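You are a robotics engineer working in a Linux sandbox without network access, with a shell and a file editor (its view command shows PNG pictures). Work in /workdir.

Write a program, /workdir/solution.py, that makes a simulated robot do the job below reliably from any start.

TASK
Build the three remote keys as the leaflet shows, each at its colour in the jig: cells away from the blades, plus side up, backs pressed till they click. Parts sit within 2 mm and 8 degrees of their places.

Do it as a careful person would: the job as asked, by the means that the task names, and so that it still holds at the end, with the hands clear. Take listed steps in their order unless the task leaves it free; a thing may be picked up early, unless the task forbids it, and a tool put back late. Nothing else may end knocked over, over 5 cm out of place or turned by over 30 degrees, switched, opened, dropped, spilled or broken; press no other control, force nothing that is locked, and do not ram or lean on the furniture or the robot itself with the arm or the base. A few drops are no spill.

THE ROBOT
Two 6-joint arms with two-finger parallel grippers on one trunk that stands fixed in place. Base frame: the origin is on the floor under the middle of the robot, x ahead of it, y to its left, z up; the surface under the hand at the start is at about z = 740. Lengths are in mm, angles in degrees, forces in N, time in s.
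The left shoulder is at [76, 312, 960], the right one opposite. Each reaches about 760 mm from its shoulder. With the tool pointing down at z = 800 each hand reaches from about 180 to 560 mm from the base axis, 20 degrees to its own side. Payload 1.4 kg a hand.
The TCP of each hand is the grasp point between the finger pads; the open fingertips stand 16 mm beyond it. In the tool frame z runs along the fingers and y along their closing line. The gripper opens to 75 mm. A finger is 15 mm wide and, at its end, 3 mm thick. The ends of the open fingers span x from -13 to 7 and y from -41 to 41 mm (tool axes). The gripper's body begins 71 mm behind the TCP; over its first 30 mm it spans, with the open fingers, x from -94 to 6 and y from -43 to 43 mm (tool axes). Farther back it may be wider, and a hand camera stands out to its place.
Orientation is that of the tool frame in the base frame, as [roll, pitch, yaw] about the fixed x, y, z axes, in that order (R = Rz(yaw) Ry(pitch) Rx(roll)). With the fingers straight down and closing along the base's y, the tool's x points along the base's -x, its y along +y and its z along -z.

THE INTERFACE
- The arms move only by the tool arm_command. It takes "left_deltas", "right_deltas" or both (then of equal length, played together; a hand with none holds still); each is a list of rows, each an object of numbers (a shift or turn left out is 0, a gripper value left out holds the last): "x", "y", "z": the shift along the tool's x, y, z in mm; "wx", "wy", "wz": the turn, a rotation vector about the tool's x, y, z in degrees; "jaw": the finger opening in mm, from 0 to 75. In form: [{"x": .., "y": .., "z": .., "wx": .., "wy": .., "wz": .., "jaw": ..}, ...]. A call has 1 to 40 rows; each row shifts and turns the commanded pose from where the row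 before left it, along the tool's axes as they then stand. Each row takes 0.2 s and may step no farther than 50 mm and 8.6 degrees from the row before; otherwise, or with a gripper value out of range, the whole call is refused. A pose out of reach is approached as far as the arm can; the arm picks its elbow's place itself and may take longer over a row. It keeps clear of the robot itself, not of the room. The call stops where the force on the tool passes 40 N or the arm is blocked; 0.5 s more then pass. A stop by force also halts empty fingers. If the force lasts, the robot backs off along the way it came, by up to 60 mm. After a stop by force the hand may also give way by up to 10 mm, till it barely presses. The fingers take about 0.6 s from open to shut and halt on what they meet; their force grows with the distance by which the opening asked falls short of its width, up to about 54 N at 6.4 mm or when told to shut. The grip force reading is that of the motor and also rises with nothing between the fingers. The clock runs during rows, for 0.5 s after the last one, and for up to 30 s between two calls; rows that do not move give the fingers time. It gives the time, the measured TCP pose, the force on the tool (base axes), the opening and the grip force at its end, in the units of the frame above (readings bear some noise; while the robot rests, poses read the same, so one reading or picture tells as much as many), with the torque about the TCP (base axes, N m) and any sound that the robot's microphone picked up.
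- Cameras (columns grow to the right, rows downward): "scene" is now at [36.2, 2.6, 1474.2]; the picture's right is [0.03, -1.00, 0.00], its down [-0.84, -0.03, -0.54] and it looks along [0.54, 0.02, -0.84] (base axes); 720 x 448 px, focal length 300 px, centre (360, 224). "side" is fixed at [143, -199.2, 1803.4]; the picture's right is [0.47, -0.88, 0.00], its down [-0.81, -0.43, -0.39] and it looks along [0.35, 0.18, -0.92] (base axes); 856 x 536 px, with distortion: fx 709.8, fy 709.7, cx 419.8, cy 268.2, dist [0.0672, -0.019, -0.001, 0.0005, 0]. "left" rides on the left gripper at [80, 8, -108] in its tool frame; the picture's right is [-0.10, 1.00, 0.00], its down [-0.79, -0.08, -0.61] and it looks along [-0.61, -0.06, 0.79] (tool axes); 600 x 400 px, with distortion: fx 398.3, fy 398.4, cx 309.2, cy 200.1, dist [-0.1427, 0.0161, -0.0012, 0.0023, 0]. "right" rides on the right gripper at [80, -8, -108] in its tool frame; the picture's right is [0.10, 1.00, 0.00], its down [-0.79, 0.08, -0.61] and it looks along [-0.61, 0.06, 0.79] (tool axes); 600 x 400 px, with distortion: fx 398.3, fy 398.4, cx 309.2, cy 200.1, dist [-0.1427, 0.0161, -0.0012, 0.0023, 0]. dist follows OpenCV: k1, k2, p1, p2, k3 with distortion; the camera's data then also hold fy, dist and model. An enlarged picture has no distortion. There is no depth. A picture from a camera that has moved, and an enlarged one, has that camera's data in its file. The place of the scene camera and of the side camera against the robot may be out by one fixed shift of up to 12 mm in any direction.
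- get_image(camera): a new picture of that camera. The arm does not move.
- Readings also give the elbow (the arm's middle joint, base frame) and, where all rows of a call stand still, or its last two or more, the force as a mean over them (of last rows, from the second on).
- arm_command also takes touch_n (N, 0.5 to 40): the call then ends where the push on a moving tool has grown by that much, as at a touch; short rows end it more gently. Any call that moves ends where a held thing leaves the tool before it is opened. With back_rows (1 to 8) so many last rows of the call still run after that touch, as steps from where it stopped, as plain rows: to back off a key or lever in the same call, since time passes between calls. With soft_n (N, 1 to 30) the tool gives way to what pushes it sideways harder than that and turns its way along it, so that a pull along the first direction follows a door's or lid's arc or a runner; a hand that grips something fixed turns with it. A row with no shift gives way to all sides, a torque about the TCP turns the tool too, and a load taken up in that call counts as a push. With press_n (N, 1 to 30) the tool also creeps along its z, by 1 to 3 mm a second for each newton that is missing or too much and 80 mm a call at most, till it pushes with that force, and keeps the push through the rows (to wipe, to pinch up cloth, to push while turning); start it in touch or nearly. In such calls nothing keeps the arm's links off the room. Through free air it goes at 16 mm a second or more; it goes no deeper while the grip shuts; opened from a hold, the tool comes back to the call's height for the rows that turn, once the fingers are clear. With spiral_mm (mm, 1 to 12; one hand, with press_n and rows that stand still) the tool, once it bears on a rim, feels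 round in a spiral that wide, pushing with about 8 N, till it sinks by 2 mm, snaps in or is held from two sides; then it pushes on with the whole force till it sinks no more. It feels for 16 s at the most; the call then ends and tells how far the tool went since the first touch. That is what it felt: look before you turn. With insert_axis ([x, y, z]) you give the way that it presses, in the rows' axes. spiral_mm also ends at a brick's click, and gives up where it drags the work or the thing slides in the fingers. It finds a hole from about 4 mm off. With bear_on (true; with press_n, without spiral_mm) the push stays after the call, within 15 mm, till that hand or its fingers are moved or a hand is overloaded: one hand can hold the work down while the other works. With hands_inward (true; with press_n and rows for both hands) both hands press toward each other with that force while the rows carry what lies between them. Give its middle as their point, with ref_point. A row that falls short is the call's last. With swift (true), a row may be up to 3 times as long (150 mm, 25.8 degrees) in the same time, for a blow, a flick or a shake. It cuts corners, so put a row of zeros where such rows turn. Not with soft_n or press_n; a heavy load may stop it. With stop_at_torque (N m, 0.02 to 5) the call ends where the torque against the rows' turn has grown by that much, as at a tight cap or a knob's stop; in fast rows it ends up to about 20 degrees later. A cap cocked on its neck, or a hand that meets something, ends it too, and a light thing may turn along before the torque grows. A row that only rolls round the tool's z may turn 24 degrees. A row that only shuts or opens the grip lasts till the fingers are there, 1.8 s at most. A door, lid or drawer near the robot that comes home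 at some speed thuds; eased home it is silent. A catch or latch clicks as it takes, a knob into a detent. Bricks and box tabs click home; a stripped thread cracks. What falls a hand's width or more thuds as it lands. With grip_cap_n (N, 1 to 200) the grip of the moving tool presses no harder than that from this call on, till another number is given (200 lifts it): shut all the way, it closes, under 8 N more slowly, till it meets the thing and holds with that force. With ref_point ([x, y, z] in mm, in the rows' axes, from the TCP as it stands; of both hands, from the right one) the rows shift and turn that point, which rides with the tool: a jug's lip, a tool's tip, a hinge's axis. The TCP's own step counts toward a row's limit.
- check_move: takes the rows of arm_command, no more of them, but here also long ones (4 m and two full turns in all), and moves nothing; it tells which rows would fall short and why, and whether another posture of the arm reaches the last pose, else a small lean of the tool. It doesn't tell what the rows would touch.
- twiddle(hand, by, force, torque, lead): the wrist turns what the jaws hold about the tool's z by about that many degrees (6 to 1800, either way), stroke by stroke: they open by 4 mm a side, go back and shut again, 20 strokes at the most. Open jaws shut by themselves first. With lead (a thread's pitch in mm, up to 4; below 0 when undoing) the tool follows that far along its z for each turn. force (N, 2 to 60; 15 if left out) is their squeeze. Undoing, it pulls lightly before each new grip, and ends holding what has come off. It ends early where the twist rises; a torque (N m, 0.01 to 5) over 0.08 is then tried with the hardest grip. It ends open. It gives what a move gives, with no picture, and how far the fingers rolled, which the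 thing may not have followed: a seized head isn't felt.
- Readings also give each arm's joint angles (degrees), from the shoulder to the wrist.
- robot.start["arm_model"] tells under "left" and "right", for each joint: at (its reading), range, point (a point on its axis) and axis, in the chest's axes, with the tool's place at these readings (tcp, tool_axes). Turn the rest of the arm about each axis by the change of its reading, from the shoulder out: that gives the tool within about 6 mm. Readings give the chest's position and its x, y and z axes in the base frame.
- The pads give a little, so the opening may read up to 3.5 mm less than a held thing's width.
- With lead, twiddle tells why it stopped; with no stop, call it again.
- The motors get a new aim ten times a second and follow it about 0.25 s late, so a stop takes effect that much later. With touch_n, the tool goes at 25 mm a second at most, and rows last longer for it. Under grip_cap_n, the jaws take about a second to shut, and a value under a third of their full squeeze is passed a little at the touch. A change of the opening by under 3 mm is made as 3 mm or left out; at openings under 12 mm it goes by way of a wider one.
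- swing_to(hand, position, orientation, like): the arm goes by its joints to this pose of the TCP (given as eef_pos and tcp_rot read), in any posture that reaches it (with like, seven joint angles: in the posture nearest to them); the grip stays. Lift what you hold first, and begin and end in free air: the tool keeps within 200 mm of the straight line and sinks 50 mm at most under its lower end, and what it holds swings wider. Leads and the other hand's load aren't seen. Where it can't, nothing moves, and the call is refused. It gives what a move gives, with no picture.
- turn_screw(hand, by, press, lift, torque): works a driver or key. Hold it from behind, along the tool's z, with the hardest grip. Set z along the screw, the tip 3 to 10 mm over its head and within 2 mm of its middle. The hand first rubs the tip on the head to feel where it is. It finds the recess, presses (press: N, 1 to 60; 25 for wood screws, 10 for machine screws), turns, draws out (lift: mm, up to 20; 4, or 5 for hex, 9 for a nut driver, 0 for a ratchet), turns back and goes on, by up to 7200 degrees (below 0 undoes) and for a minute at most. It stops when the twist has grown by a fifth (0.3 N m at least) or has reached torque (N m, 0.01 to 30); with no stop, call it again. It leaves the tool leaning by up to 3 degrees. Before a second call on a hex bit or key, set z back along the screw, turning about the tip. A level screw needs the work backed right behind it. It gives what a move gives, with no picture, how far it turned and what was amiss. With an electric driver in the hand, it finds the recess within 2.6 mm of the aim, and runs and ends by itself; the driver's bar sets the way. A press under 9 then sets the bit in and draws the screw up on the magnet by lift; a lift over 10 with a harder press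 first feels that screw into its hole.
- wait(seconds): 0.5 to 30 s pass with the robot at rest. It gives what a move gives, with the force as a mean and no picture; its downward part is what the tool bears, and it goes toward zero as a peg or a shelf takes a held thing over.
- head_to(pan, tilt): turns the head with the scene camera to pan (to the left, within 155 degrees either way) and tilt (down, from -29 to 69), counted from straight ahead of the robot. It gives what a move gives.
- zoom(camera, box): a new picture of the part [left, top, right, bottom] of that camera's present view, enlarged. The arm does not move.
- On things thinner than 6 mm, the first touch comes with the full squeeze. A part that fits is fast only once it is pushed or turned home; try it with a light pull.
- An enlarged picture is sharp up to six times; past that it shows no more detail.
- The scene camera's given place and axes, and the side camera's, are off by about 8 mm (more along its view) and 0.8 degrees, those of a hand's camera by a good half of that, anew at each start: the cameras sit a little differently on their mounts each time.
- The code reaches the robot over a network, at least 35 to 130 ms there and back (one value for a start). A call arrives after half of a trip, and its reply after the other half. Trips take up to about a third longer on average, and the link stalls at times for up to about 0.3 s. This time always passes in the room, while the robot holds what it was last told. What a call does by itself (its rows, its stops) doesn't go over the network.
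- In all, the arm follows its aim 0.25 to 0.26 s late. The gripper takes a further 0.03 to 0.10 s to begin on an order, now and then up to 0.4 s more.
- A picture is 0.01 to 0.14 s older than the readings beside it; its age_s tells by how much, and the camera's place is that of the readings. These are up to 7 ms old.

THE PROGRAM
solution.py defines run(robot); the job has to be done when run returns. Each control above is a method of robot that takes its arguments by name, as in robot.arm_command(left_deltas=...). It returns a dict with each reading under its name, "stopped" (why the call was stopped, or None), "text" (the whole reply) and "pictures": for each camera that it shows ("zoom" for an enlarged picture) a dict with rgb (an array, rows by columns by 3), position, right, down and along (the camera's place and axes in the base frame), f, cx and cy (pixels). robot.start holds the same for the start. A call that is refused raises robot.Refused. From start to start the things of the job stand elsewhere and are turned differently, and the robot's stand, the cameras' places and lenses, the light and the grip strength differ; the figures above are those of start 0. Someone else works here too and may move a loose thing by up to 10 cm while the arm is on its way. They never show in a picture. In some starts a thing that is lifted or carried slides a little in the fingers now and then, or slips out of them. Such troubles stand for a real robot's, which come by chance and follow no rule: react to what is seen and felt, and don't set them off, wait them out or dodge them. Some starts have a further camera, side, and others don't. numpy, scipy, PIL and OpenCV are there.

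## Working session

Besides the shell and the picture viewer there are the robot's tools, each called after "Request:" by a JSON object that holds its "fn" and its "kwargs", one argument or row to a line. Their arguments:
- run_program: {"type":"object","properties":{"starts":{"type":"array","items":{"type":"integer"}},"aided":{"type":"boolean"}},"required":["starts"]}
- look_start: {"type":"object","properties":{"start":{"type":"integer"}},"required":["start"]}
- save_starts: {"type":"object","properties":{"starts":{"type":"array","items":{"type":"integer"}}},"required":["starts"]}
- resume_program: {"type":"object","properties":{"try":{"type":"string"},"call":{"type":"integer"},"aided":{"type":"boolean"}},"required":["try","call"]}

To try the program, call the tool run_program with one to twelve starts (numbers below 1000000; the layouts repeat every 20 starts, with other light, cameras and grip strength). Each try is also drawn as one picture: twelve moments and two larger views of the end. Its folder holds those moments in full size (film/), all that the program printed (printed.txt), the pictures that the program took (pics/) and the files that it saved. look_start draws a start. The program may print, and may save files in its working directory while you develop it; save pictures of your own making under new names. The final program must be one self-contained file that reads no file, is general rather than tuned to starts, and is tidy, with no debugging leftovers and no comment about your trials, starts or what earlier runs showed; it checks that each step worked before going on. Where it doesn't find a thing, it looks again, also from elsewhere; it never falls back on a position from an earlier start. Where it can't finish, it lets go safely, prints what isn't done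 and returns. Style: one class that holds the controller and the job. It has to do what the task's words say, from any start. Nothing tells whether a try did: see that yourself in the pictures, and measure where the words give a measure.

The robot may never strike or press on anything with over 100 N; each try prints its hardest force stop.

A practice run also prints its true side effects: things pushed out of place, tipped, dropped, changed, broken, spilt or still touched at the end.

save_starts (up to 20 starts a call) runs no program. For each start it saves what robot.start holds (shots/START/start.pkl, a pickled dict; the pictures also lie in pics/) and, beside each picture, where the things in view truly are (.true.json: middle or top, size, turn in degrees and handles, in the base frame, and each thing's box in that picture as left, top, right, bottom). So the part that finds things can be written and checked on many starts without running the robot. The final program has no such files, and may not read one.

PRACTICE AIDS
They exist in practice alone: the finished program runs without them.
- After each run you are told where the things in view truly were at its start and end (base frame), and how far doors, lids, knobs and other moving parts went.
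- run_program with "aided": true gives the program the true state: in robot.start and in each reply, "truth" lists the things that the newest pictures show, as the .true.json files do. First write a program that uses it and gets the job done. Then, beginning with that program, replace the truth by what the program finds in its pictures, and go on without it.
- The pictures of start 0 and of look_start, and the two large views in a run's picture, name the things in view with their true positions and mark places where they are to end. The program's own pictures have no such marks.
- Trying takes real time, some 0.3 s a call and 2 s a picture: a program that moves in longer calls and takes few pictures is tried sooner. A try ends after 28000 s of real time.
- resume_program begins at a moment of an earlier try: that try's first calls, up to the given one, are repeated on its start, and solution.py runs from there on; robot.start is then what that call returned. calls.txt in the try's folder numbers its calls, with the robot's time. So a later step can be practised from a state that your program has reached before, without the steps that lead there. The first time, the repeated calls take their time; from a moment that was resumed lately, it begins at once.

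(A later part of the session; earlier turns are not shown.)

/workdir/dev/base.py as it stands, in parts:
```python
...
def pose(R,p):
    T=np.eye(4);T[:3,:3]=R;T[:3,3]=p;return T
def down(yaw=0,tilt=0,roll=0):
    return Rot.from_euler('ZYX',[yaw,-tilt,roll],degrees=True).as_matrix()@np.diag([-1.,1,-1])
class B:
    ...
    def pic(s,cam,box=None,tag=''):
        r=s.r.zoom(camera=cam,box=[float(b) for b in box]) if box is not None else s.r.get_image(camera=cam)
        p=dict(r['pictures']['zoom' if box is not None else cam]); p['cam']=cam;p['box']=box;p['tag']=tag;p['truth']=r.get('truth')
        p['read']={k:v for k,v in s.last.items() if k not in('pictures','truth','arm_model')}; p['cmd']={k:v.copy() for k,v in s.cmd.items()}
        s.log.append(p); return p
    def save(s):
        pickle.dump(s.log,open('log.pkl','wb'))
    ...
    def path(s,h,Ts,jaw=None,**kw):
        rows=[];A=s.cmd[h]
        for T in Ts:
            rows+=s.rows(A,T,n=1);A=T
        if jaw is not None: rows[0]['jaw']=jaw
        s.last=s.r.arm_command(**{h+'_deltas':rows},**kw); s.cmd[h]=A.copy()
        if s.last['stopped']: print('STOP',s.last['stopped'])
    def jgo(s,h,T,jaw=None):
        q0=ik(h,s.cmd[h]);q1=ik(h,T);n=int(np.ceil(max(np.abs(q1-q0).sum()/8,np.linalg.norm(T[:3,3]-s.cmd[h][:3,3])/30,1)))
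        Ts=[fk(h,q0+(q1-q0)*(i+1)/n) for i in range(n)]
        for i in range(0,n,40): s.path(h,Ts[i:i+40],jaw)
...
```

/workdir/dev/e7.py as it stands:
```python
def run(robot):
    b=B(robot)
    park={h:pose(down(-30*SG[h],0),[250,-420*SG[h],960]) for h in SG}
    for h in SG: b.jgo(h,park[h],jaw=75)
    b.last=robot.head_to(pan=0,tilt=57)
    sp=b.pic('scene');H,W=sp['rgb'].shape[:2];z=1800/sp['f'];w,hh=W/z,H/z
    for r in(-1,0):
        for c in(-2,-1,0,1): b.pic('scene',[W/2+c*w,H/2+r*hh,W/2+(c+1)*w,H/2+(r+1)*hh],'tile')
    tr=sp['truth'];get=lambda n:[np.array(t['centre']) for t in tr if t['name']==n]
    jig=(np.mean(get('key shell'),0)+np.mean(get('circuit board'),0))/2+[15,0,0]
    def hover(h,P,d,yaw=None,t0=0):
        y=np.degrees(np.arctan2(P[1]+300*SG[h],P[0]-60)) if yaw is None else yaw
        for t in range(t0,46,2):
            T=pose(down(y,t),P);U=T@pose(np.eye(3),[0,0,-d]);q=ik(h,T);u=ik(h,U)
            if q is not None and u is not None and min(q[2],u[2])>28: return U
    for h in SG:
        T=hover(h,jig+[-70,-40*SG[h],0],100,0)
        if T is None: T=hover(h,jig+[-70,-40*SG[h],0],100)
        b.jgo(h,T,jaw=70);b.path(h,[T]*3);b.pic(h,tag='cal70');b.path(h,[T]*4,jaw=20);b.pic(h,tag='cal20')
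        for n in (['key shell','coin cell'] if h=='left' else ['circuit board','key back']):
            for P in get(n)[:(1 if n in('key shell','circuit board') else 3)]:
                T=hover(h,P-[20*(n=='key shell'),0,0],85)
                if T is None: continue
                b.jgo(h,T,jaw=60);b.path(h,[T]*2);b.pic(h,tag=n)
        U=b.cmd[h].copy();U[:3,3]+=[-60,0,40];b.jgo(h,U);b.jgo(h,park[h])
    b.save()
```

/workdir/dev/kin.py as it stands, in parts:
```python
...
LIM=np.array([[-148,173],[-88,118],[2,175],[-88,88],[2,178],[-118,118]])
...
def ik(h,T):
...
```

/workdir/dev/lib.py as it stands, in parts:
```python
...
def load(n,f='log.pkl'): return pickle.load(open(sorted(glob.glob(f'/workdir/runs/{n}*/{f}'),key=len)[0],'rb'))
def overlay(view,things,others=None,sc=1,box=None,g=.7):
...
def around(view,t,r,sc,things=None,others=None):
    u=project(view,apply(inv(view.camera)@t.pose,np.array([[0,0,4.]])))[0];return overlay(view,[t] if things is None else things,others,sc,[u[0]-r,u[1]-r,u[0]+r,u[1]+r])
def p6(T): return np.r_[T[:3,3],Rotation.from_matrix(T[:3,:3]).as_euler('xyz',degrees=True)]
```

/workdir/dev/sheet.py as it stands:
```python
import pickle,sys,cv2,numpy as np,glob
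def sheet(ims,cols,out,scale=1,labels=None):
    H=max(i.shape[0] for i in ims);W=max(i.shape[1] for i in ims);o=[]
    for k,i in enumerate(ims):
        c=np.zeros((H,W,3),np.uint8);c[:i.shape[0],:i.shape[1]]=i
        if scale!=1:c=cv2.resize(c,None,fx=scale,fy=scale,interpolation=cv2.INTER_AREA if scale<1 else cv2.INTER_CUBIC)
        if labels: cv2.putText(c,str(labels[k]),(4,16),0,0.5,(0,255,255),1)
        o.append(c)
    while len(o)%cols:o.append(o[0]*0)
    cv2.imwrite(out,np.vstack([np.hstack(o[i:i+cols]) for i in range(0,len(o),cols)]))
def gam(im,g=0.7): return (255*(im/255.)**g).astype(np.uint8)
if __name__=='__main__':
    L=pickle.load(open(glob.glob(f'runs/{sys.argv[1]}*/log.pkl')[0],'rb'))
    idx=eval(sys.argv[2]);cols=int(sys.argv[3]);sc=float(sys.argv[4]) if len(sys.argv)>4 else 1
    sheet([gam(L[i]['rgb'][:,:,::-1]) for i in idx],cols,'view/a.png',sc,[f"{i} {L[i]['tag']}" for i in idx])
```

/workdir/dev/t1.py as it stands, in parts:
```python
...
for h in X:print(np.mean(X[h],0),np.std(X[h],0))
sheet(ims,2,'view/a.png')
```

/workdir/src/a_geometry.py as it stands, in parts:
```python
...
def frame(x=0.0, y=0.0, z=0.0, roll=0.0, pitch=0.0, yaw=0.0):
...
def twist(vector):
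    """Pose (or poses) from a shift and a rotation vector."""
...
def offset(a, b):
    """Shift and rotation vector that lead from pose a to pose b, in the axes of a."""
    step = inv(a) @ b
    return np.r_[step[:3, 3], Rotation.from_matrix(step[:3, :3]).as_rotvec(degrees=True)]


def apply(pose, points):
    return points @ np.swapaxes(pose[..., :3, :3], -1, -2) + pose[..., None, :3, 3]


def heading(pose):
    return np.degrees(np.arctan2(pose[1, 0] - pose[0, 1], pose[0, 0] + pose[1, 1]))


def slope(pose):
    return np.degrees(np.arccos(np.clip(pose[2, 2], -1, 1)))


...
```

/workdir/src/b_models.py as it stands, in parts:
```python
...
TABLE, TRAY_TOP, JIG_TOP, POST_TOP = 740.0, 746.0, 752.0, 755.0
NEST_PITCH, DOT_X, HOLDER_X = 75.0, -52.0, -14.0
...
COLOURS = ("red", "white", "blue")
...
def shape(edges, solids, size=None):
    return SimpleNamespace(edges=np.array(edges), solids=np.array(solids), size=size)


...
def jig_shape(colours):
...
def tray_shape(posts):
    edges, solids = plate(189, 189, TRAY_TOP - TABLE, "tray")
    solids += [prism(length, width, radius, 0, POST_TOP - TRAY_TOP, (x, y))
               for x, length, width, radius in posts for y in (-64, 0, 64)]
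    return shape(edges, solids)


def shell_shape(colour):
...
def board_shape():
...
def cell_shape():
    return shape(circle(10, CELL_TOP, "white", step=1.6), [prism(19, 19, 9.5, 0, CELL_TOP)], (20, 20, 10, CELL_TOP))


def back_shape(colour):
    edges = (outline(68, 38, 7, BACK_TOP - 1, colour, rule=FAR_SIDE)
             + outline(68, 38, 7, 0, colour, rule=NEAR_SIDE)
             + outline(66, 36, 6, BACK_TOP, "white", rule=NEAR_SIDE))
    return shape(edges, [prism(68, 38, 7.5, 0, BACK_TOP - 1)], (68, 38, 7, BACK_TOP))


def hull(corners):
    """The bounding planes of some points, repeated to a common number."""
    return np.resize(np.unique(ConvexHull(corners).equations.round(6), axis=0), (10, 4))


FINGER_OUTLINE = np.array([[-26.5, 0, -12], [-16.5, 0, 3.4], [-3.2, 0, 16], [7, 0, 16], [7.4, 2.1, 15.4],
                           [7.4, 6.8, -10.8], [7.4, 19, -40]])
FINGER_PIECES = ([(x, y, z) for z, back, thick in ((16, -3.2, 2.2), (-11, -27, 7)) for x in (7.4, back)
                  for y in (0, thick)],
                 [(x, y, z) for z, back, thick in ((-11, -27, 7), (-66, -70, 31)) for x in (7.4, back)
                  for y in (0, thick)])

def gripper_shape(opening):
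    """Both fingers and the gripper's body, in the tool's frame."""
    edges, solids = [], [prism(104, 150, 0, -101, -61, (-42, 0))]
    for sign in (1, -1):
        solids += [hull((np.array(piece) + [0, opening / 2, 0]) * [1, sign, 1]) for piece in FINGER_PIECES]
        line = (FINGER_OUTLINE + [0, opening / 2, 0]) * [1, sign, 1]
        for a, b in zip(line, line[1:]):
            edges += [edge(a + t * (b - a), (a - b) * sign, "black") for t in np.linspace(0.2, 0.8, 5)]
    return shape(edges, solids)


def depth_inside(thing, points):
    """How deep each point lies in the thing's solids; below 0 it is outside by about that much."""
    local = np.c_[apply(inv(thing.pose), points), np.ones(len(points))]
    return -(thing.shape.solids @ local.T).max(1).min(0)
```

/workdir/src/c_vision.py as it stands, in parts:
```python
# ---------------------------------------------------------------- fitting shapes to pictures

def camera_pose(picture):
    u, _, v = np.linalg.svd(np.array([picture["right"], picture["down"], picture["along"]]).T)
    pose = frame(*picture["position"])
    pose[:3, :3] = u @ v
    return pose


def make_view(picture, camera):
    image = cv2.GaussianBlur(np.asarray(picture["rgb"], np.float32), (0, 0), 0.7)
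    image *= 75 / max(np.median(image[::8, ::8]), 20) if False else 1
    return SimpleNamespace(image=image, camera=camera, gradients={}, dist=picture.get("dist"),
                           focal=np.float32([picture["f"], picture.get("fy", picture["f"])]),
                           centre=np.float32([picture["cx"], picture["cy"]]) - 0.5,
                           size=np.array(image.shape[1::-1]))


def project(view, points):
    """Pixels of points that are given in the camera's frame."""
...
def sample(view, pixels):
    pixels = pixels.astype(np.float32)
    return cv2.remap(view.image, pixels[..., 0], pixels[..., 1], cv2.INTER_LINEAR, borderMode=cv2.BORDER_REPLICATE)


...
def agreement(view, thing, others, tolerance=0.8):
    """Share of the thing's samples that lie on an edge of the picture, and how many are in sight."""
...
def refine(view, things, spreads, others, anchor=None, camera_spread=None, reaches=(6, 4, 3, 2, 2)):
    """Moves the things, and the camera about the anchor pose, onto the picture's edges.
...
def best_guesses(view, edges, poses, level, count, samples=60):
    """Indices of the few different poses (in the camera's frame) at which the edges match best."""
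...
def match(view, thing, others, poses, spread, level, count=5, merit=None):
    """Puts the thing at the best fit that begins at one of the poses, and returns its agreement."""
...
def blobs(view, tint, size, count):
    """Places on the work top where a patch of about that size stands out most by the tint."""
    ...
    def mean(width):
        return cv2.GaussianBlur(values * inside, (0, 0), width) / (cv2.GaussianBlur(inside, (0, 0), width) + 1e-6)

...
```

```bash
cd /workdir && python3 - <<'E'
import re
s=open('src/b_models.py').read()
a=s.index('FINGER_OUTLINE = ');b=s.index('def gripper_shape')
s=s[:a]+'''FINGER_OUTLINE = np.array([[-30.3, 0.87, -12], [-17.35, 0, 2], [-5.2, 0.05, 16], [5.2, 0.1, 16],
                           [5.8, 2.7, 16.2], [5.9, 7.53, -11.4], [6.3, 19.25, -40]])
FINGER_SECTIONS = ((16, -5.2, 2.7), (-11.4, -30, 7.6), (-66, -72, 31))  # z, rear x, thickness


'''+s[b:]
s=s.replace('''        solids += [hull((np.array(piece) + [0, opening / 2, 0]) * [1, sign, 1]) for piece in FINGER_PIECES]
''','''        for piece in (FINGER_SECTIONS[:2], FINGER_SECTIONS[1:]):
            solids.append(hull([(x, sign * (opening / 2 + y), z) for z, rear, thickness in piece
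                                for x in (5.8, rear) for y in (0, thickness)]))
''')
open('src/b_models.py','w').write(s)
s=open('src/c_vision.py').read()
s=s.replace("    image *= 75 / max(np.median(image[::8, ::8]), 20) if False else 1\n","")
open('src/c_vision.py','w').write(s)
E
cat > src/d_see.py <<'E'
# ---------------------------------------------------------------- the controller and the job

FIXED = np.zeros(6)
FLAT = np.array([2, 2, 0.05, 0.05, 0.05, 3])
FREE = np.array([4, 4, 4, 10, 10, 8])
GOOD_MATCH = 0.6


class Trouble(Exception):
    pass


class KeyBuilder:
    def __init__(self, robot):
        self.robot, self.reading = robot, robot.start
        self.rng = np.random.default_rng(0)
        self.head = self.jig = None
        self.fixtures = []
        self.parts = [SimpleNamespace(kind=kind, tint=tint, shape=form, pose=None, spread=FREE, nest=None)
                      for kind, tint, form in [("shell", c, shell_shape(c)) for c in COLOURS]
                      + [("board", "green", board_shape())] * 3 + [("back", c, back_shape(c)) for c in COLOURS]
                      + [("cell", "white", cell_shape())] * 3]
        self.arms = {hand: self.new_arm(hand) for hand in MIRROR}

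    # ------------------------------------------------------------ finding things

    def things(self):
        return self.fixtures + [part for part in self.parts if part.pose is not None]

    def head_view(self):
        """The whole work top, put together from eight enlarged pictures of the head camera."""
        whole = self.robot.start["pictures"]["scene"]
        height, width = whole["rgb"].shape[:2]
        w, h = np.array([width, height]) * whole["f"] / 1800
        rows = []
        for j in (-1, 0):
            rows.append([])
            for i in (-2, -1, 0, 1):
                left, top = whole["cx"] + i * w, whole["cy"] + j * h
                box = [float(side) for side in (left, top, left + w, top + h)]
                tile = self.robot.zoom(camera="scene", box=box)["pictures"]["zoom"]
                k = 1800 / tile["f"]
                warp = np.array([[k, 0, -i * width - k * tile["cx"]], [0, k, -j * height - k * tile["cy"]]])
                rows[-1].append(cv2.warpAffine(np.float32(tile["rgb"]), warp, (width, height),
                                               borderMode=cv2.BORDER_REPLICATE))
        picture = {"rgb": np.vstack([np.hstack(row) for row in rows]), "f": 1800, "cx": 2 * width, "cy": height}
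        return make_view(picture, camera_pose(tile) if self.head is None else self.head)

    def find_fixtures(self, view):
        """Finds the jig and the trays, reads the nests' colours, and trues the head camera up on them."""
        self.fixtures = []
        middle = 0
        for form, z, side in ((jig_shape([None] * 3), JIG_TOP, 0),
                              (tray_shape([(-54, 54, 22, 0), (67, 12, 12, 6)]), TRAY_TOP, 1),
                              (tray_shape([(-45, 54, 14, 0), (45, 54, 22, 0)]), TRAY_TOP, -1)):
            fixture = SimpleNamespace(shape=form, pose=None, spread=FIXED)
            span = np.array([160, 120 if side else 260, 0, 0, 0, 16])
            draws = self.rng.uniform(-span, span, (30000, 6)) + [520, middle + 320 * side, z, 0, 0, 0]
            rough = draws[best_guesses(view, form.edges[:100], inv(view.camera) @ twist(draws), 12, 8)]
            draws = np.repeat(rough, 500, 0) + self.rng.normal(size=(4000, 6)) * [5, 5, 0, 0, 0, 2]
            if match(view, fixture, [], twist(draws), np.array([10, 10, 12, 1, 1, 4]), 5, 4) < 0.45:
                return False
            self.fixtures.append(fixture)
            middle = self.fixtures[0].pose[1, 3]
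        corners = np.array([[x, y, 0] for x in (-80, 80) for y in (-80, 80)])
        ground = np.vstack([apply(f.pose, corners + [0, 0, TABLE - z])
                            for f, z in zip(self.fixtures, (JIG_TOP, TRAY_TOP, TRAY_TOP))])
        centre = ground.mean(0)
        rise = np.degrees(np.linalg.lstsq((ground - centre)[:, :2], (ground - centre)[:, 2], rcond=None)[0])
        level = frame(*centre[:2], TABLE, roll=-rise[1], pitch=rise[0]) @ frame(*-centre)
        view.camera = level @ view.camera
        for fixture, z in zip(self.fixtures, (JIG_TOP, TRAY_TOP, TRAY_TOP)):
            fixture.pose = frame(*(level @ fixture.pose)[:2, 3], z, yaw=heading(fixture.pose))
        self.jig = self.fixtures[0]
        rows = (NEST_PITCH, 0, -NEST_PITCH)
        dots = apply(inv(view.camera) @ self.jig.pose, np.array([[DOT_X, y, 0] for y in rows]))
        blueness = sample(view, project(view, dots)[None])[0] @ [-1, 0, 1]
        colours = [COLOURS[rank] for rank in np.argsort(np.argsort(blueness))]
        self.jig.shape = jig_shape(colours)
        refine(view, self.fixtures, [FLAT * [1, 1, 0, 0, 0, 1]] * 3, self.fixtures,
               camera_spread=np.diag([5, 5, 5, 0.5, 0.5, 0.1]))
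        self.head = view.camera
        self.nests = {colour: self.jig.pose @ frame(y=y) for colour, y in zip(colours, rows)}
        return True

    def ground(self, x, y):
        """Height of the table, or of the fixture on it, at a place."""
        for z in (POST_TOP, JIG_TOP, TRAY_TOP):
            if any(depth_inside(fixture, np.array([[x, y, z - 1]]))[0] > 0 for fixture in self.fixtures):
                return z
        return TABLE

    def lay_flat(self, view, part, others, share):
        """Takes the part as lying flat on the table or a fixture if the picture agrees with that."""
        free, eye = part.pose, view.camera[:3, 3]
        top = (free @ [0, 0, part.shape.size[3], 1])[:3]
        for level in (POST_TOP, JIG_TOP, TRAY_TOP, TABLE):
            z = level - (6 if (part.kind, level) == ("back", POST_TOP) else 0)
            x, y, _ = eye + (top - eye) * (z + part.shape.size[3] - eye[2]) / (top[2] - eye[2])
            if self.ground(x, y) == level:
                part.pose = frame(x, y, z, yaw=heading(free))
                refine(view, [part], [FLAT], others, reaches=(3, 2, 2))
                flat_share = agreement(view, part, others)[0]
                if flat_share > share - 0.08:
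                    part.spread = FLAT
                    return flat_share
        part.pose, part.spread = free, FREE
        return share

    def guesses(self, part, centres, shift, count):
        """Poses in which the part might lie, with its top near one of the centres."""
        n = count * len(centres)
        lean = self.rng.uniform(0, 1, n) ** 2 * (65 if part.kind == "cell" else 25)
        way = self.rng.uniform(0, 2 * np.pi, n)
        tops = np.repeat(centres, count, 0) + self.rng.normal(size=(n, 3)) * [shift, shift, 0]
        turns = np.outer(self.rng.uniform(-180, 180, n), np.eye(6)[5])
        return twist(np.c_[tops, lean * np.cos(way), lean * np.sin(way), 0 * way]) @ twist(turns) \
            @ frame(z=-part.shape.size[3])

    def find(self, view, part, others):
        """Searches the whole view for the part; its pose is None if it isn't there."""
        small = part.kind == "cell"
        others = [other for other in others if other is not part]
        eye, best = view.camera[:3, 3], (0, None)
        taken = [other.pose[:2, 3] for other in others if getattr(other, "tint", None) == part.tint]
        for spot in blobs(view, part.tint, 20 if small else 50, 30 if small else 12 if part.tint == "white" else 6):
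            if best[0] < 0.85 and all(norm(spot - place) > (12 if small else 20) for place in taken):
                centre = np.r_[spot, POST_TOP]
                level = int(np.clip(view.focal[0] / norm(centre - eye) * (1 if small else 2), 2, 5))
                share = match(view, part, others, self.guesses(part, [centre], 2 if small else 4, 1000 if small else 4000),
                              FREE, level, 3, lambda p: -slope(p.pose) / 500)
                enough = agreement(view, part, others)[1] > 0.25 * len(part.shape.edges)
                if enough and share > best[0] and TABLE - 15 < part.pose[2, 3] < TABLE + 35:
                    best = share, part.pose
        share, part.pose = best if best[0] > GOOD_MATCH else (0, None)
        return share and self.lay_flat(view, part, others, share)

E
cat > src/e_arm.py <<'E'
    def new_arm(self, hand):
        return None
E
cat > dev/t3.py <<'E'
from lib import *
class Stub:
    def __init__(s,L): s.L=L;s.i=0;s.start={**L[0]['read'],'pictures':{'scene':L[0]}}
    def zoom(s,**k): s.i+=1;return {'pictures':{'zoom':s.L[s.i]}}
NM={'shell':'key shell','board':'circuit board','cell':'coin cell','back':'key back'}
def mid(p): return (p.pose@[20*(p.kind=='shell'),0,p.shape.size[3]/2,1])[:3]
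if __name__=='__main__':
  for r in sys.argv[1:]:
    L=load('*start'+r);k=KeyBuilder(Stub(L));t0=time.time();v=k.head_view();ok=k.find_fixtures(v);t1=time.time()
    print(r,ok,np.array([agreement(v,f,[])[0] for f in k.fixtures]),p6(k.jig.pose)[[0,1,5]],[offset(k.jig.pose,f.pose)[[0,1,5]] for f in k.fixtures[1:]],list(k.nests))
    Q=[k.find(v,p,k.things()) for p in k.parts];P=[p for p in k.parts if p.pose is not None]
    A=np.array([mid(p) for p in P]);tr=L[0]['truth'];d0=np.mean([t['centre'] for t in tr if t['name']=='circuit board'],0)-A[3:6].mean(0)
    B=[min([t for t in tr if t['name']==NM[p.kind]],key=lambda t:norm(t['centre']-a-d0)) for p,a in zip(P,A)];C=np.array([b['centre'] for b in B])
    M=cv2.estimateAffinePartial2D(A[:,:2],C[:,:2],ransacReprojThreshold=2)[0];E=np.c_[A[:,:2]@M[:,:2].T+M[:,2],A[:,2]]-C
    print('  t %.1f %.1f'%(t1-t0,time.time()-t1),'q',np.array(Q),'shift',d0[:2],'scale %.4f'%np.hypot(*M[:,0]))
    for p,e,b in zip(P,E,B):
        if norm(e)>1.3 or abs(slope(p.pose)-b['tilt'])>2: print('    ',p.kind,p.tint,e,'%.0f'%slope(p.pose),b['tilt'],p.spread is FLAT)
    k.robot=None;pickle.dump({n:getattr(k,n) for n in('fixtures','parts','head','jig','nests')},open(f'view/world{r}.pkl','wb'))
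  cv2.imwrite('view/a.png',overlay(v,k.things(),box=[600,100,2500,720]))
E
python3 dev/t3.py 5 6 7 10 11 19 3 12
```

```text
Traceback (most recent call last):
  File "/workdir/dev/t3.py", line 1, in <module>
    from lib import *
  File "/workdir/dev/lib.py", line 4, in <module>
    for _f in sorted(glob.glob('/workdir/src/[a-y]_*.py')): exec(compile(open(_f).read(),_f,'exec'))
                                                                 ~~~~~~~^^^^^^^^^^^^^^^^^^^^^^^^^^^
  File "/workdir/src/e_arm.py", line 1
    def new_arm(self, hand):
IndentationError: unexpected indent
```

View /workdir/view/a.png

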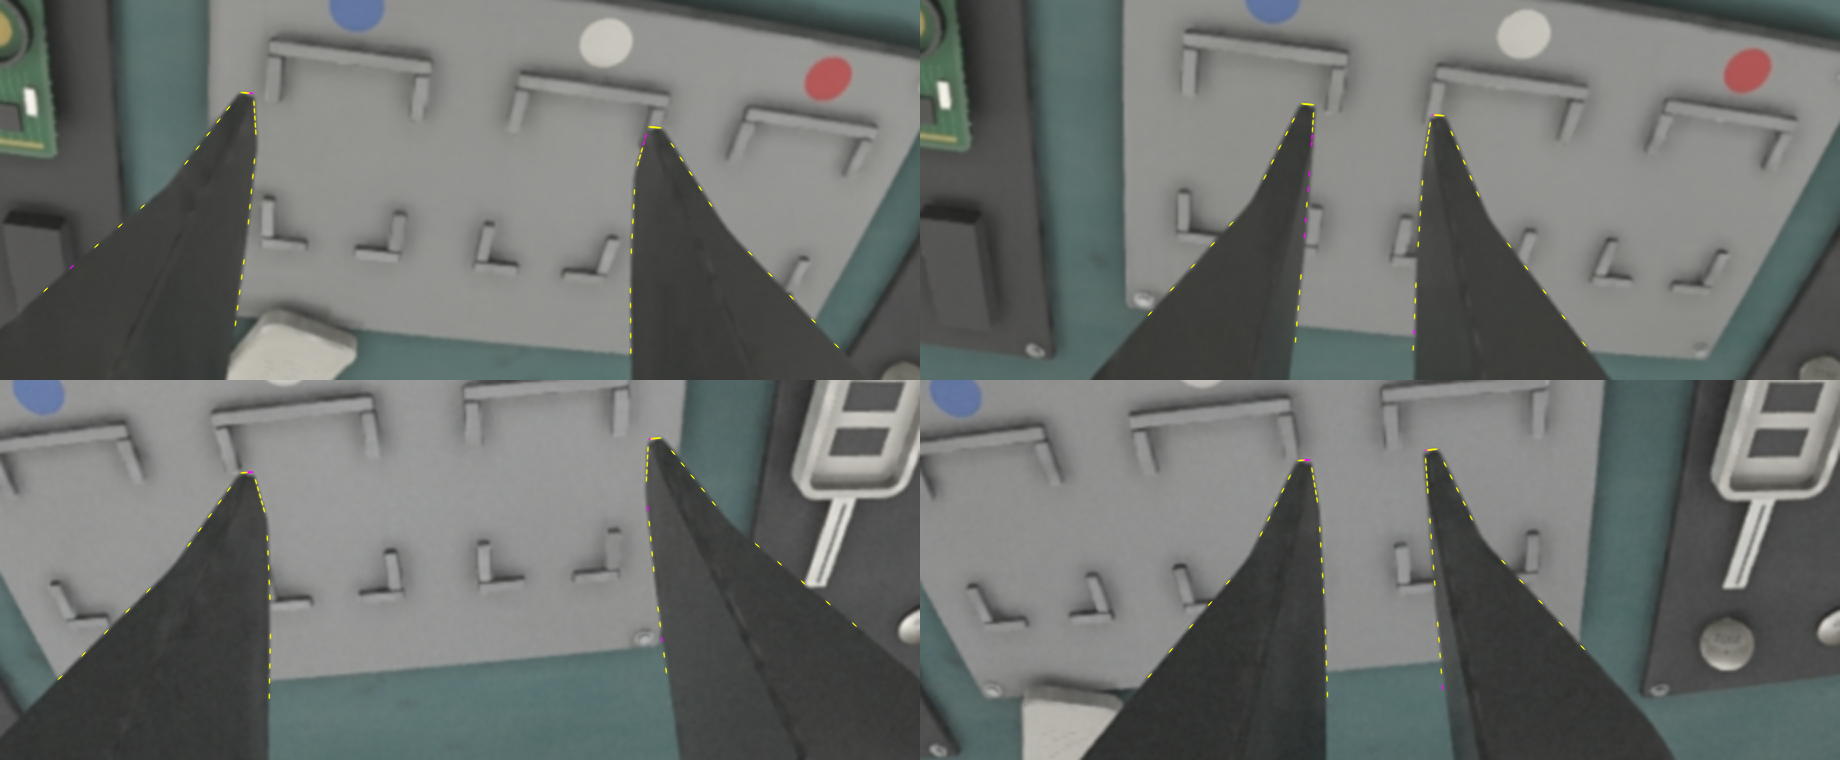

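```bash
cd /workdir && python3 - <<'E'
s=open('dev/lib.py').read()
s=s.replace("for _f in sorted(glob.glob('/workdir/src/[a-y]_*.py')): exec(compile(open(_f).read(),_f,'exec'))","_s=''.join(open(_f).read() for _f in sorted(glob.glob('/workdir/src/[a-y]_*.py')));open('/workdir/view/all.py','w').write(_s);exec(compile(_s,'/workdir/view/all.py','exec'))")
open('dev/lib.py','w').write(s)
E
python3 dev/t3.py 5 6 7 10 11 19 3 12
```

```text
5 True [0.9  0.98 0.98] [480.28 -51.52  -3.36] [array([ 24.93, 244.99,   0.02]), array([  24.96, -244.86,   -0.02])] ['red', 'white', 'blue']Traceback (most recent call last):
  File "/workdir/dev/t3.py", line 14, in <module>
    M=cv2.estimateAffinePartial2D(A[:,:2],C[:,:2],ransacReprojThreshold=2)[0];E=np.c_[A[:,:2]@M[:,:2].T+M[:,2],A[:,2]]-C
      ~~~~~~~~~~~~~~~~~~~~~~~~~~~^^^^^^^^^^^^^^^^^^^^^^^^^^^^^^^^^^^^^^^^^
cv2.error: OpenCV(4.12.0) /io/opencv/modules/calib3d/src/ptsetreg.cpp:1108: error: (-215:Assertion failed) count >= 0 && to.checkVector(2) == count in function 'estimateAffinePartial2D'
```

```bash
cd /workdir && sed -i 's/Partial2D(A\[:,:2\],C\[:,:2\]/Partial2D(A[:,:2].copy(),C[:,:2].copy()/' dev/t3.py && export OMP_NUM_THREADS=1 && python3 dev/t3.py 5 6 7 10 11 19 3 12
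```

```text
5 True [0.9  0.98 0.98] [480.28 -51.52  -3.36] [array([ 24.93, 244.99,   0.02]), array([  24.96, -244.86,   -0.02])] ['red', 'white', 'blue']
  t 1.7 2.7 q [0.95 0.95 0.94 0.65 0.78 0.64 0.99 0.97 0.97 0.97 1.   0.97] shift [5.18 9.42] scale 0.9951
     board green [-3.16  2.98 -0.5 ] 0 0 True
     board green [ 0.76  0.11 -6.8 ] 2 0 False
     board green [-3.48  2.75 -0.5 ] 0 0 True
     back red [-0.41 -0.11 -4.56] 0 0 False
     back white [ 0.35 -0.19 -5.09] 1 0 False
     back blue [-0.36 -0.03 -4.36] 0 0 False
     cell white [-43.82  14.59   6.26] 66 0 False
6 True [0.89 0.9  0.96] [480.36 -15.83   2.08] [array([ 24.97, 244.96,   0.03]), array([  24.99, -244.82,   -0.04])] ['red', 'white', 'blue']
  t 1.6 3.5 q [0.96 0.92 0.94 0.66 0.67 0.64 0.68 0.93 0.78 0.97 1.   0.97] shift [-11.2   12.98] scale 0.9989
     board green [ 5.91 -2.15 -9.5 ] 0 0 True
     back white [ 4.2  -1.47 -4.91] 1 0 False
     cell white [-61.19   1.88  -0.08] 65 56 False
7 True [0.9  0.92 0.67] [ 450.07 -118.96   -4.38] [array([ 24.9 , 245.1 ,   0.01]), array([  25.02, -244.86,   -0.  ])] ['red', 'white', 'blue']
  t 1.6 4.5 q [0.91 0.85 0.93 0.59 0.58 0.62 0.75 0.6  0.67 0.99 0.99 0.92] shift [13.32 -5.18] scale 0.9993
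     back white [-0.51 -0.29  0.27] 5 9 False
     back blue [-1.84  1.57  1.94] 6 8 False
     cell white [-37.59  23.71   4.44] 52 0 False
10 True [0.9  0.98 0.98] [ 525.39 -149.5    -2.99] [array([ 24.83, 245.  ,   0.02]), array([  24.94, -244.87,   -0.01])] ['red', 'white', 'blue']
  t 1.5 3.8 q [0.84 0.88 0.88 0.72 0.7  0.61 0.62 0.84 0.99 0.99 0.9  0.8 ] shift [-4.4  -0.59] scale 0.9931
     shell blue [ 1.24 -0.51  0.  ] 0 0 True
     board green [ 0.91 -0.2  -6.89] 2 0 False
     board green [ 0.44 -0.57 -7.48] 2 0 False
     board green [-3.55  3.98 -0.5 ] 0 0 True
     back red [-4.45  2.01  0.5 ] 0 0 True
     back white [  7.27  -2.71 -11.5 ] 0 0 True
     back blue [-1.24  0.4  -3.98] 0 0 False
     cell white [-41.82   6.31  -4.34] 54 0 False
     cell white [-63.95 -14.58   5.54] 59 0 False
11 True [0.92 0.96 0.83] [472.48 -17.53   2.29] [array([ 24.87, 244.87,   0.04]), array([  25.04, -245.02,   -0.02])] ['red', 'white', 'blue']
  t 1.5 3.8 q [0.95 0.95 0.94 0.76 0.63 0.6  0.71 0.   0.   1.   0.99 0.96] shift [-6.59 13.25] scale 0.9993
     board green [ 4.19 -2.49 -7.81] 2 0 False
     cell white [-51.86  17.97   5.88] 66 0 False
19 True [0.93 0.93 0.83] [508.63   2.74   5.76] [array([ 24.88, 244.89,   0.03]), array([  25.01, -244.81,   -0.01])] ['red', 'white', 'blue']
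  t 1.5 3.0 q [0.96 0.94 0.96 0.76 0.64 0.75 0.71 0.94 1.   0.97 1.   1.  ] shift [-21.9   11.61] scale 0.9959
     board green [ 0.66 -0.05 -7.39] 2 0 False
     board green [-4.24  2.07 -0.5 ] 0 0 True
     board green [ 1.05  0.12 -7.12] 2 0 False
     back red [-4.35  0.91  0.5 ] 0 0 True
     back white [-0.   -0.29 -5.29] 1 0 False
     back blue [-0.99 -0.07 -4.06] 0 0 False
     cell white [-47.19  -5.86  -1.84] 65 0 False
3 True [0.9  0.95 0.73] [467.33  63.36   5.82] [array([ 24.88, 244.82,   0.03]), array([  24.97, -244.85,   -0.01])] ['red', 'white', 'blue']
  t 1.6 3.8 q [0.94 0.94 0.92 0.75 0.63 0.65 0.67 0.66 0.56 0.99 0.99 0.99] shift [ 5.61 -0.86] scale 1.0002
     board green [ 3.92 -1.11 -7.42] 3 0 False
     back white [-5.13  0.71  5.25] 4 0 False
     back blue [ 4.43 -0.99 -3.5 ] 0 7 True
     cell white [-1.02 -0.61  1.43] 28 29 False
12 True [0.92 0.88 0.98] [ 505.26 -124.65   -1.01] [array([ 24.86, 245.27,   0.03]), array([  24.98, -245.01,    0.  ])] ['red', 'white', 'blue']
  t 1.5 4.4 q [0.89 0.89 0.97 0.67 0.65 0.65 0.67 0.96 0.73 1.   1.   0.94] shift [-0.34  3.45] scale 0.9989
     back white [ 3.86 -2.56 -4.65] 1 0 False
     cell white [-86.52 -54.91   5.54] 48 0 False
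```

```bash
cd /workdir && export OMP_NUM_THREADS=1 && cat > dev/t.py <<'E'
from t3 import *
ims=[]
for r in ('5','11'):
    L=load('*start'+r);k=KeyBuilder(Stub(L));k.__dict__.update(pickle.load(open(f'view/world{r}.pkl','rb')));v=k.head_view()
    for i in (3,4,6,7,8,11):
        if k.parts[i].pose is not None: ims.append(around(v,k.parts[i],76,2.5))
sheet(ims,5,'view/a.png')
E
python3 dev/t.py
```

```text
(no output)
```

View /workdir/view/a.png

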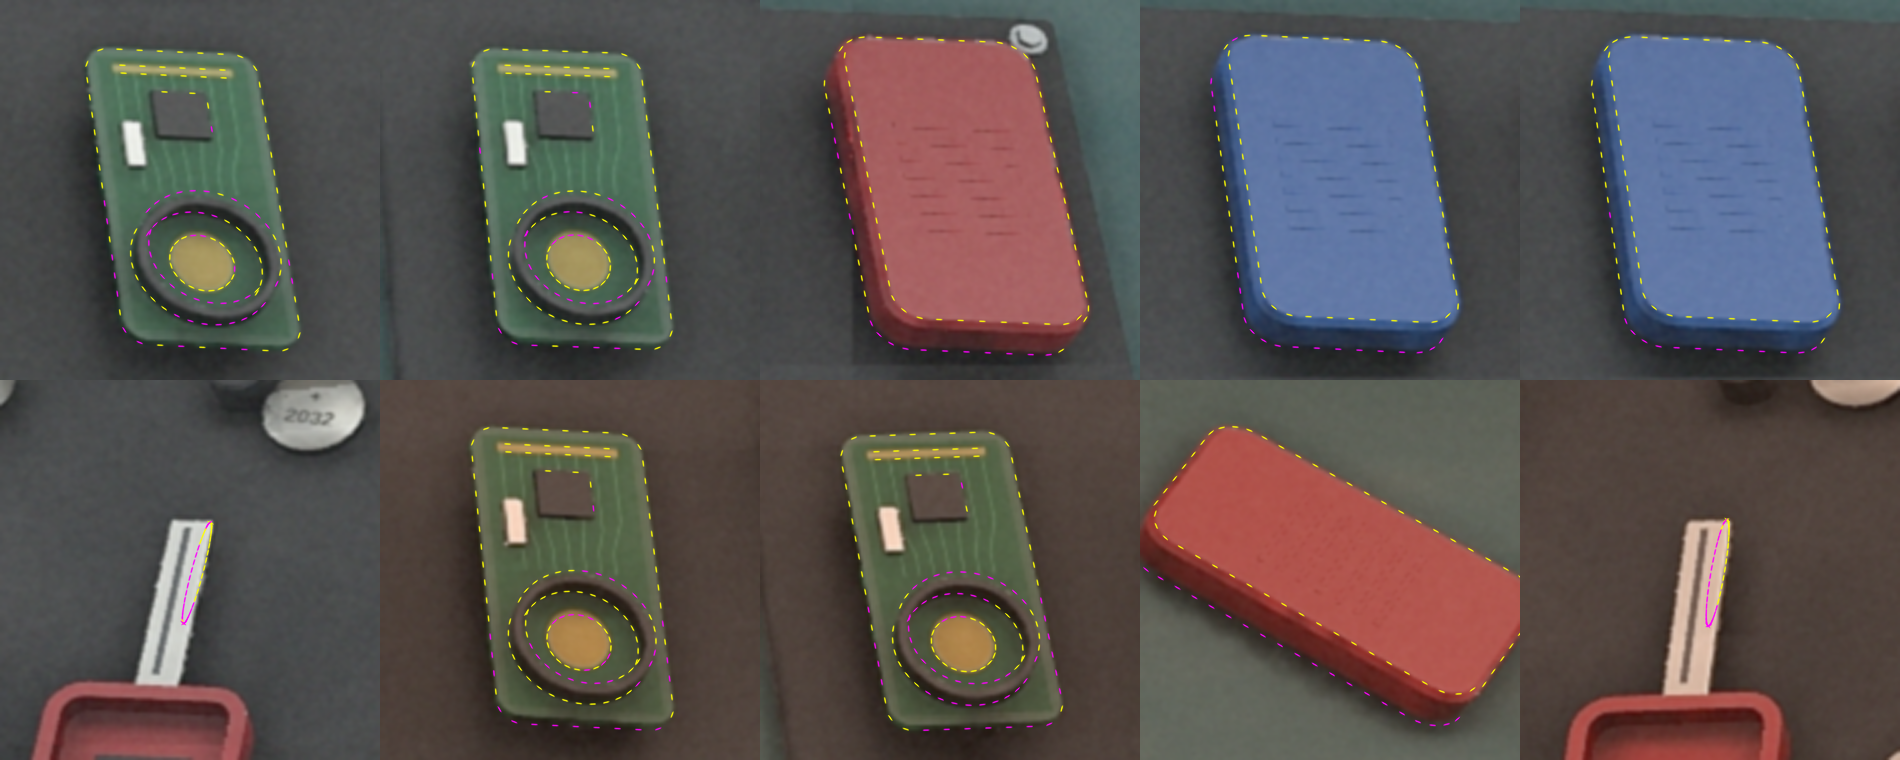

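```bash
cd /workdir && cat > dev/e8.py <<'E'
def run(robot):
    b=B(robot)
    def see(h,P,yaw,dist,z,tilt,zoom):
        T=pose(down(yaw,tilt),[P[0]-dist*np.cos(np.radians(yaw)),P[1]-dist*np.sin(np.radians(yaw)),z]);U=T.copy();U[2,3]+=80
        q=ik(h,T);print(q)
        if (q<LIM[:,0]).any() or (q>LIM[:,1]).any(): return
        b.jgo(h,U,jaw=75);b.jgo(h,T);b.path(h,[T]*2);p=b.pic(h);b.pic(h,b.box(p,P,zoom));print(p['position'],b.last[h+'_ft_force']);b.jgo(h,U)
    see('right',[478,-195,759],10,60,790,66,2.5)
    see('right',[481,-319,759],55,55,790,66,2)
    see('right',[568,-407,744],-10,45,780,66,2)
    see('right',[568,-407,744],-10,45,780,55,2)
    see('left',[469,297,759],-55,60,790,66,1.6)
    see('left',[572,281,750],-55,45,785,62,2.5)
    b.save()
E
cat dev/kin.py dev/base.py dev/e8.py > solution.py
```

```text
(no output)
```

Request:
{"fn": "run_program", "kwargs": {
  "starts": [1],
  "aided": true
}}

```text
start 1: the program ran to its end; ended at 62 s after 37 calls; force stops 0; side effects: none; picture: runs/011_start1/film.png
truly, at the start (base frame, mm): key shell middle [489.0, 237.0, 759.0], turned -87.0 degrees; circuit board middle [478.0, -195.0, 759.0], turned -90.0 degrees; coin cell middle [572.0, 281.0, 748.0], turned -83.0 degrees; key shell middle [493.0, 167.0, 759.0], turned -90.0 degrees; circuit board middle [478.0, -259.0, 759.0], turned -90.0 degrees; coin cell middle [575.0, 240.0, 748.0], turned -93.0 degrees; key shell middle [489.0, 297.0, 759.0], turned -89.0 degrees; circuit board middle [481.0, -319.0, 759.0], turned -92.0 degrees; coin cell middle [591.0, 178.0, 753.0], turned -85.0 degrees; key back middle [568.0, -407.0, 744.0], turned -6.0 degrees; key back middle [568.0, -195.0, 754.0], turned -90.0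 degrees; key back middle [668.0, -314.0, 744.0], turned -23.0 degrees
truly, at the end (base frame, mm): key shell middle [489.0, 237.0, 759.0], turned -87.0 degrees; circuit board middle [478.0, -195.0, 759.0], turned -90.0 degrees; coin cell middle [572.0, 281.0, 748.0], turned -83.0 degrees; key shell middle [493.0, 167.0, 759.0], turned -90.0 degrees; circuit board middle [478.0, -259.0, 759.0], turned -90.0 degrees; coin cell middle [575.0, 240.0, 748.0], turned -93.0 degrees; key shell middle [489.0, 297.0, 759.0], turned -89.0 degrees; circuit board middle [481.0, -319.0, 759.0], turned -92.0 degrees; coin cell middle [591.0, 178.0, 753.0], turned -85.0 degrees; key back middle [568.0, -407.0, 744.0], turned -6.0 degrees; key back middle [568.0, -195.0, 754.0], turned -90.0 degrees; key back middle [668.0, -314.0, 744.0], turned -23.0 degrees; key shell carton middle [837.0, -614.0, 775.0], turned -84.0 degrees; mug middle [818.0, 606.0, 787.0], turned 50.0 degrees; leaflet middle [772.0, -36.0, 873.0], turned -80.0 degrees
[ 17.44  33.42 159.22 -78.46  96.8    3.04]
[ 293.5 -234.   764.5] [0.2, -0.1, 2.4]
[-29.08  38.32 116.87  11.77  24.68 -75.7 ]
[ 381.1 -475.4  767.6] [-0.1, 0.7, 1.0]
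[-12.89  41.45 134.32 -61.74  87.36  -1.18]
[ 395.5 -383.2  757.8] [-4.8, -1.2, 14.6]
[-12.71  36.42 127.39 -38.77  87.78  -1.55]
[ 393.7 -383.3  783. ] [1.0, -1.0, 1.4]
[-27.64  35.07 123.9    5.    25.04 -72.39]
[365.6 461.6 767.7] [0.1, 1.0, 1.6]
[-16.33  46.69 101.24   1.01  33.23 -54.25]
[481.6 434.2 771.3] [0.0, 1.2, 1.4]
```

```bash
cd /workdir && python3 dev/sheet.py 011 "range(1,len(L),2)" 3
```

```text
(no output)
```

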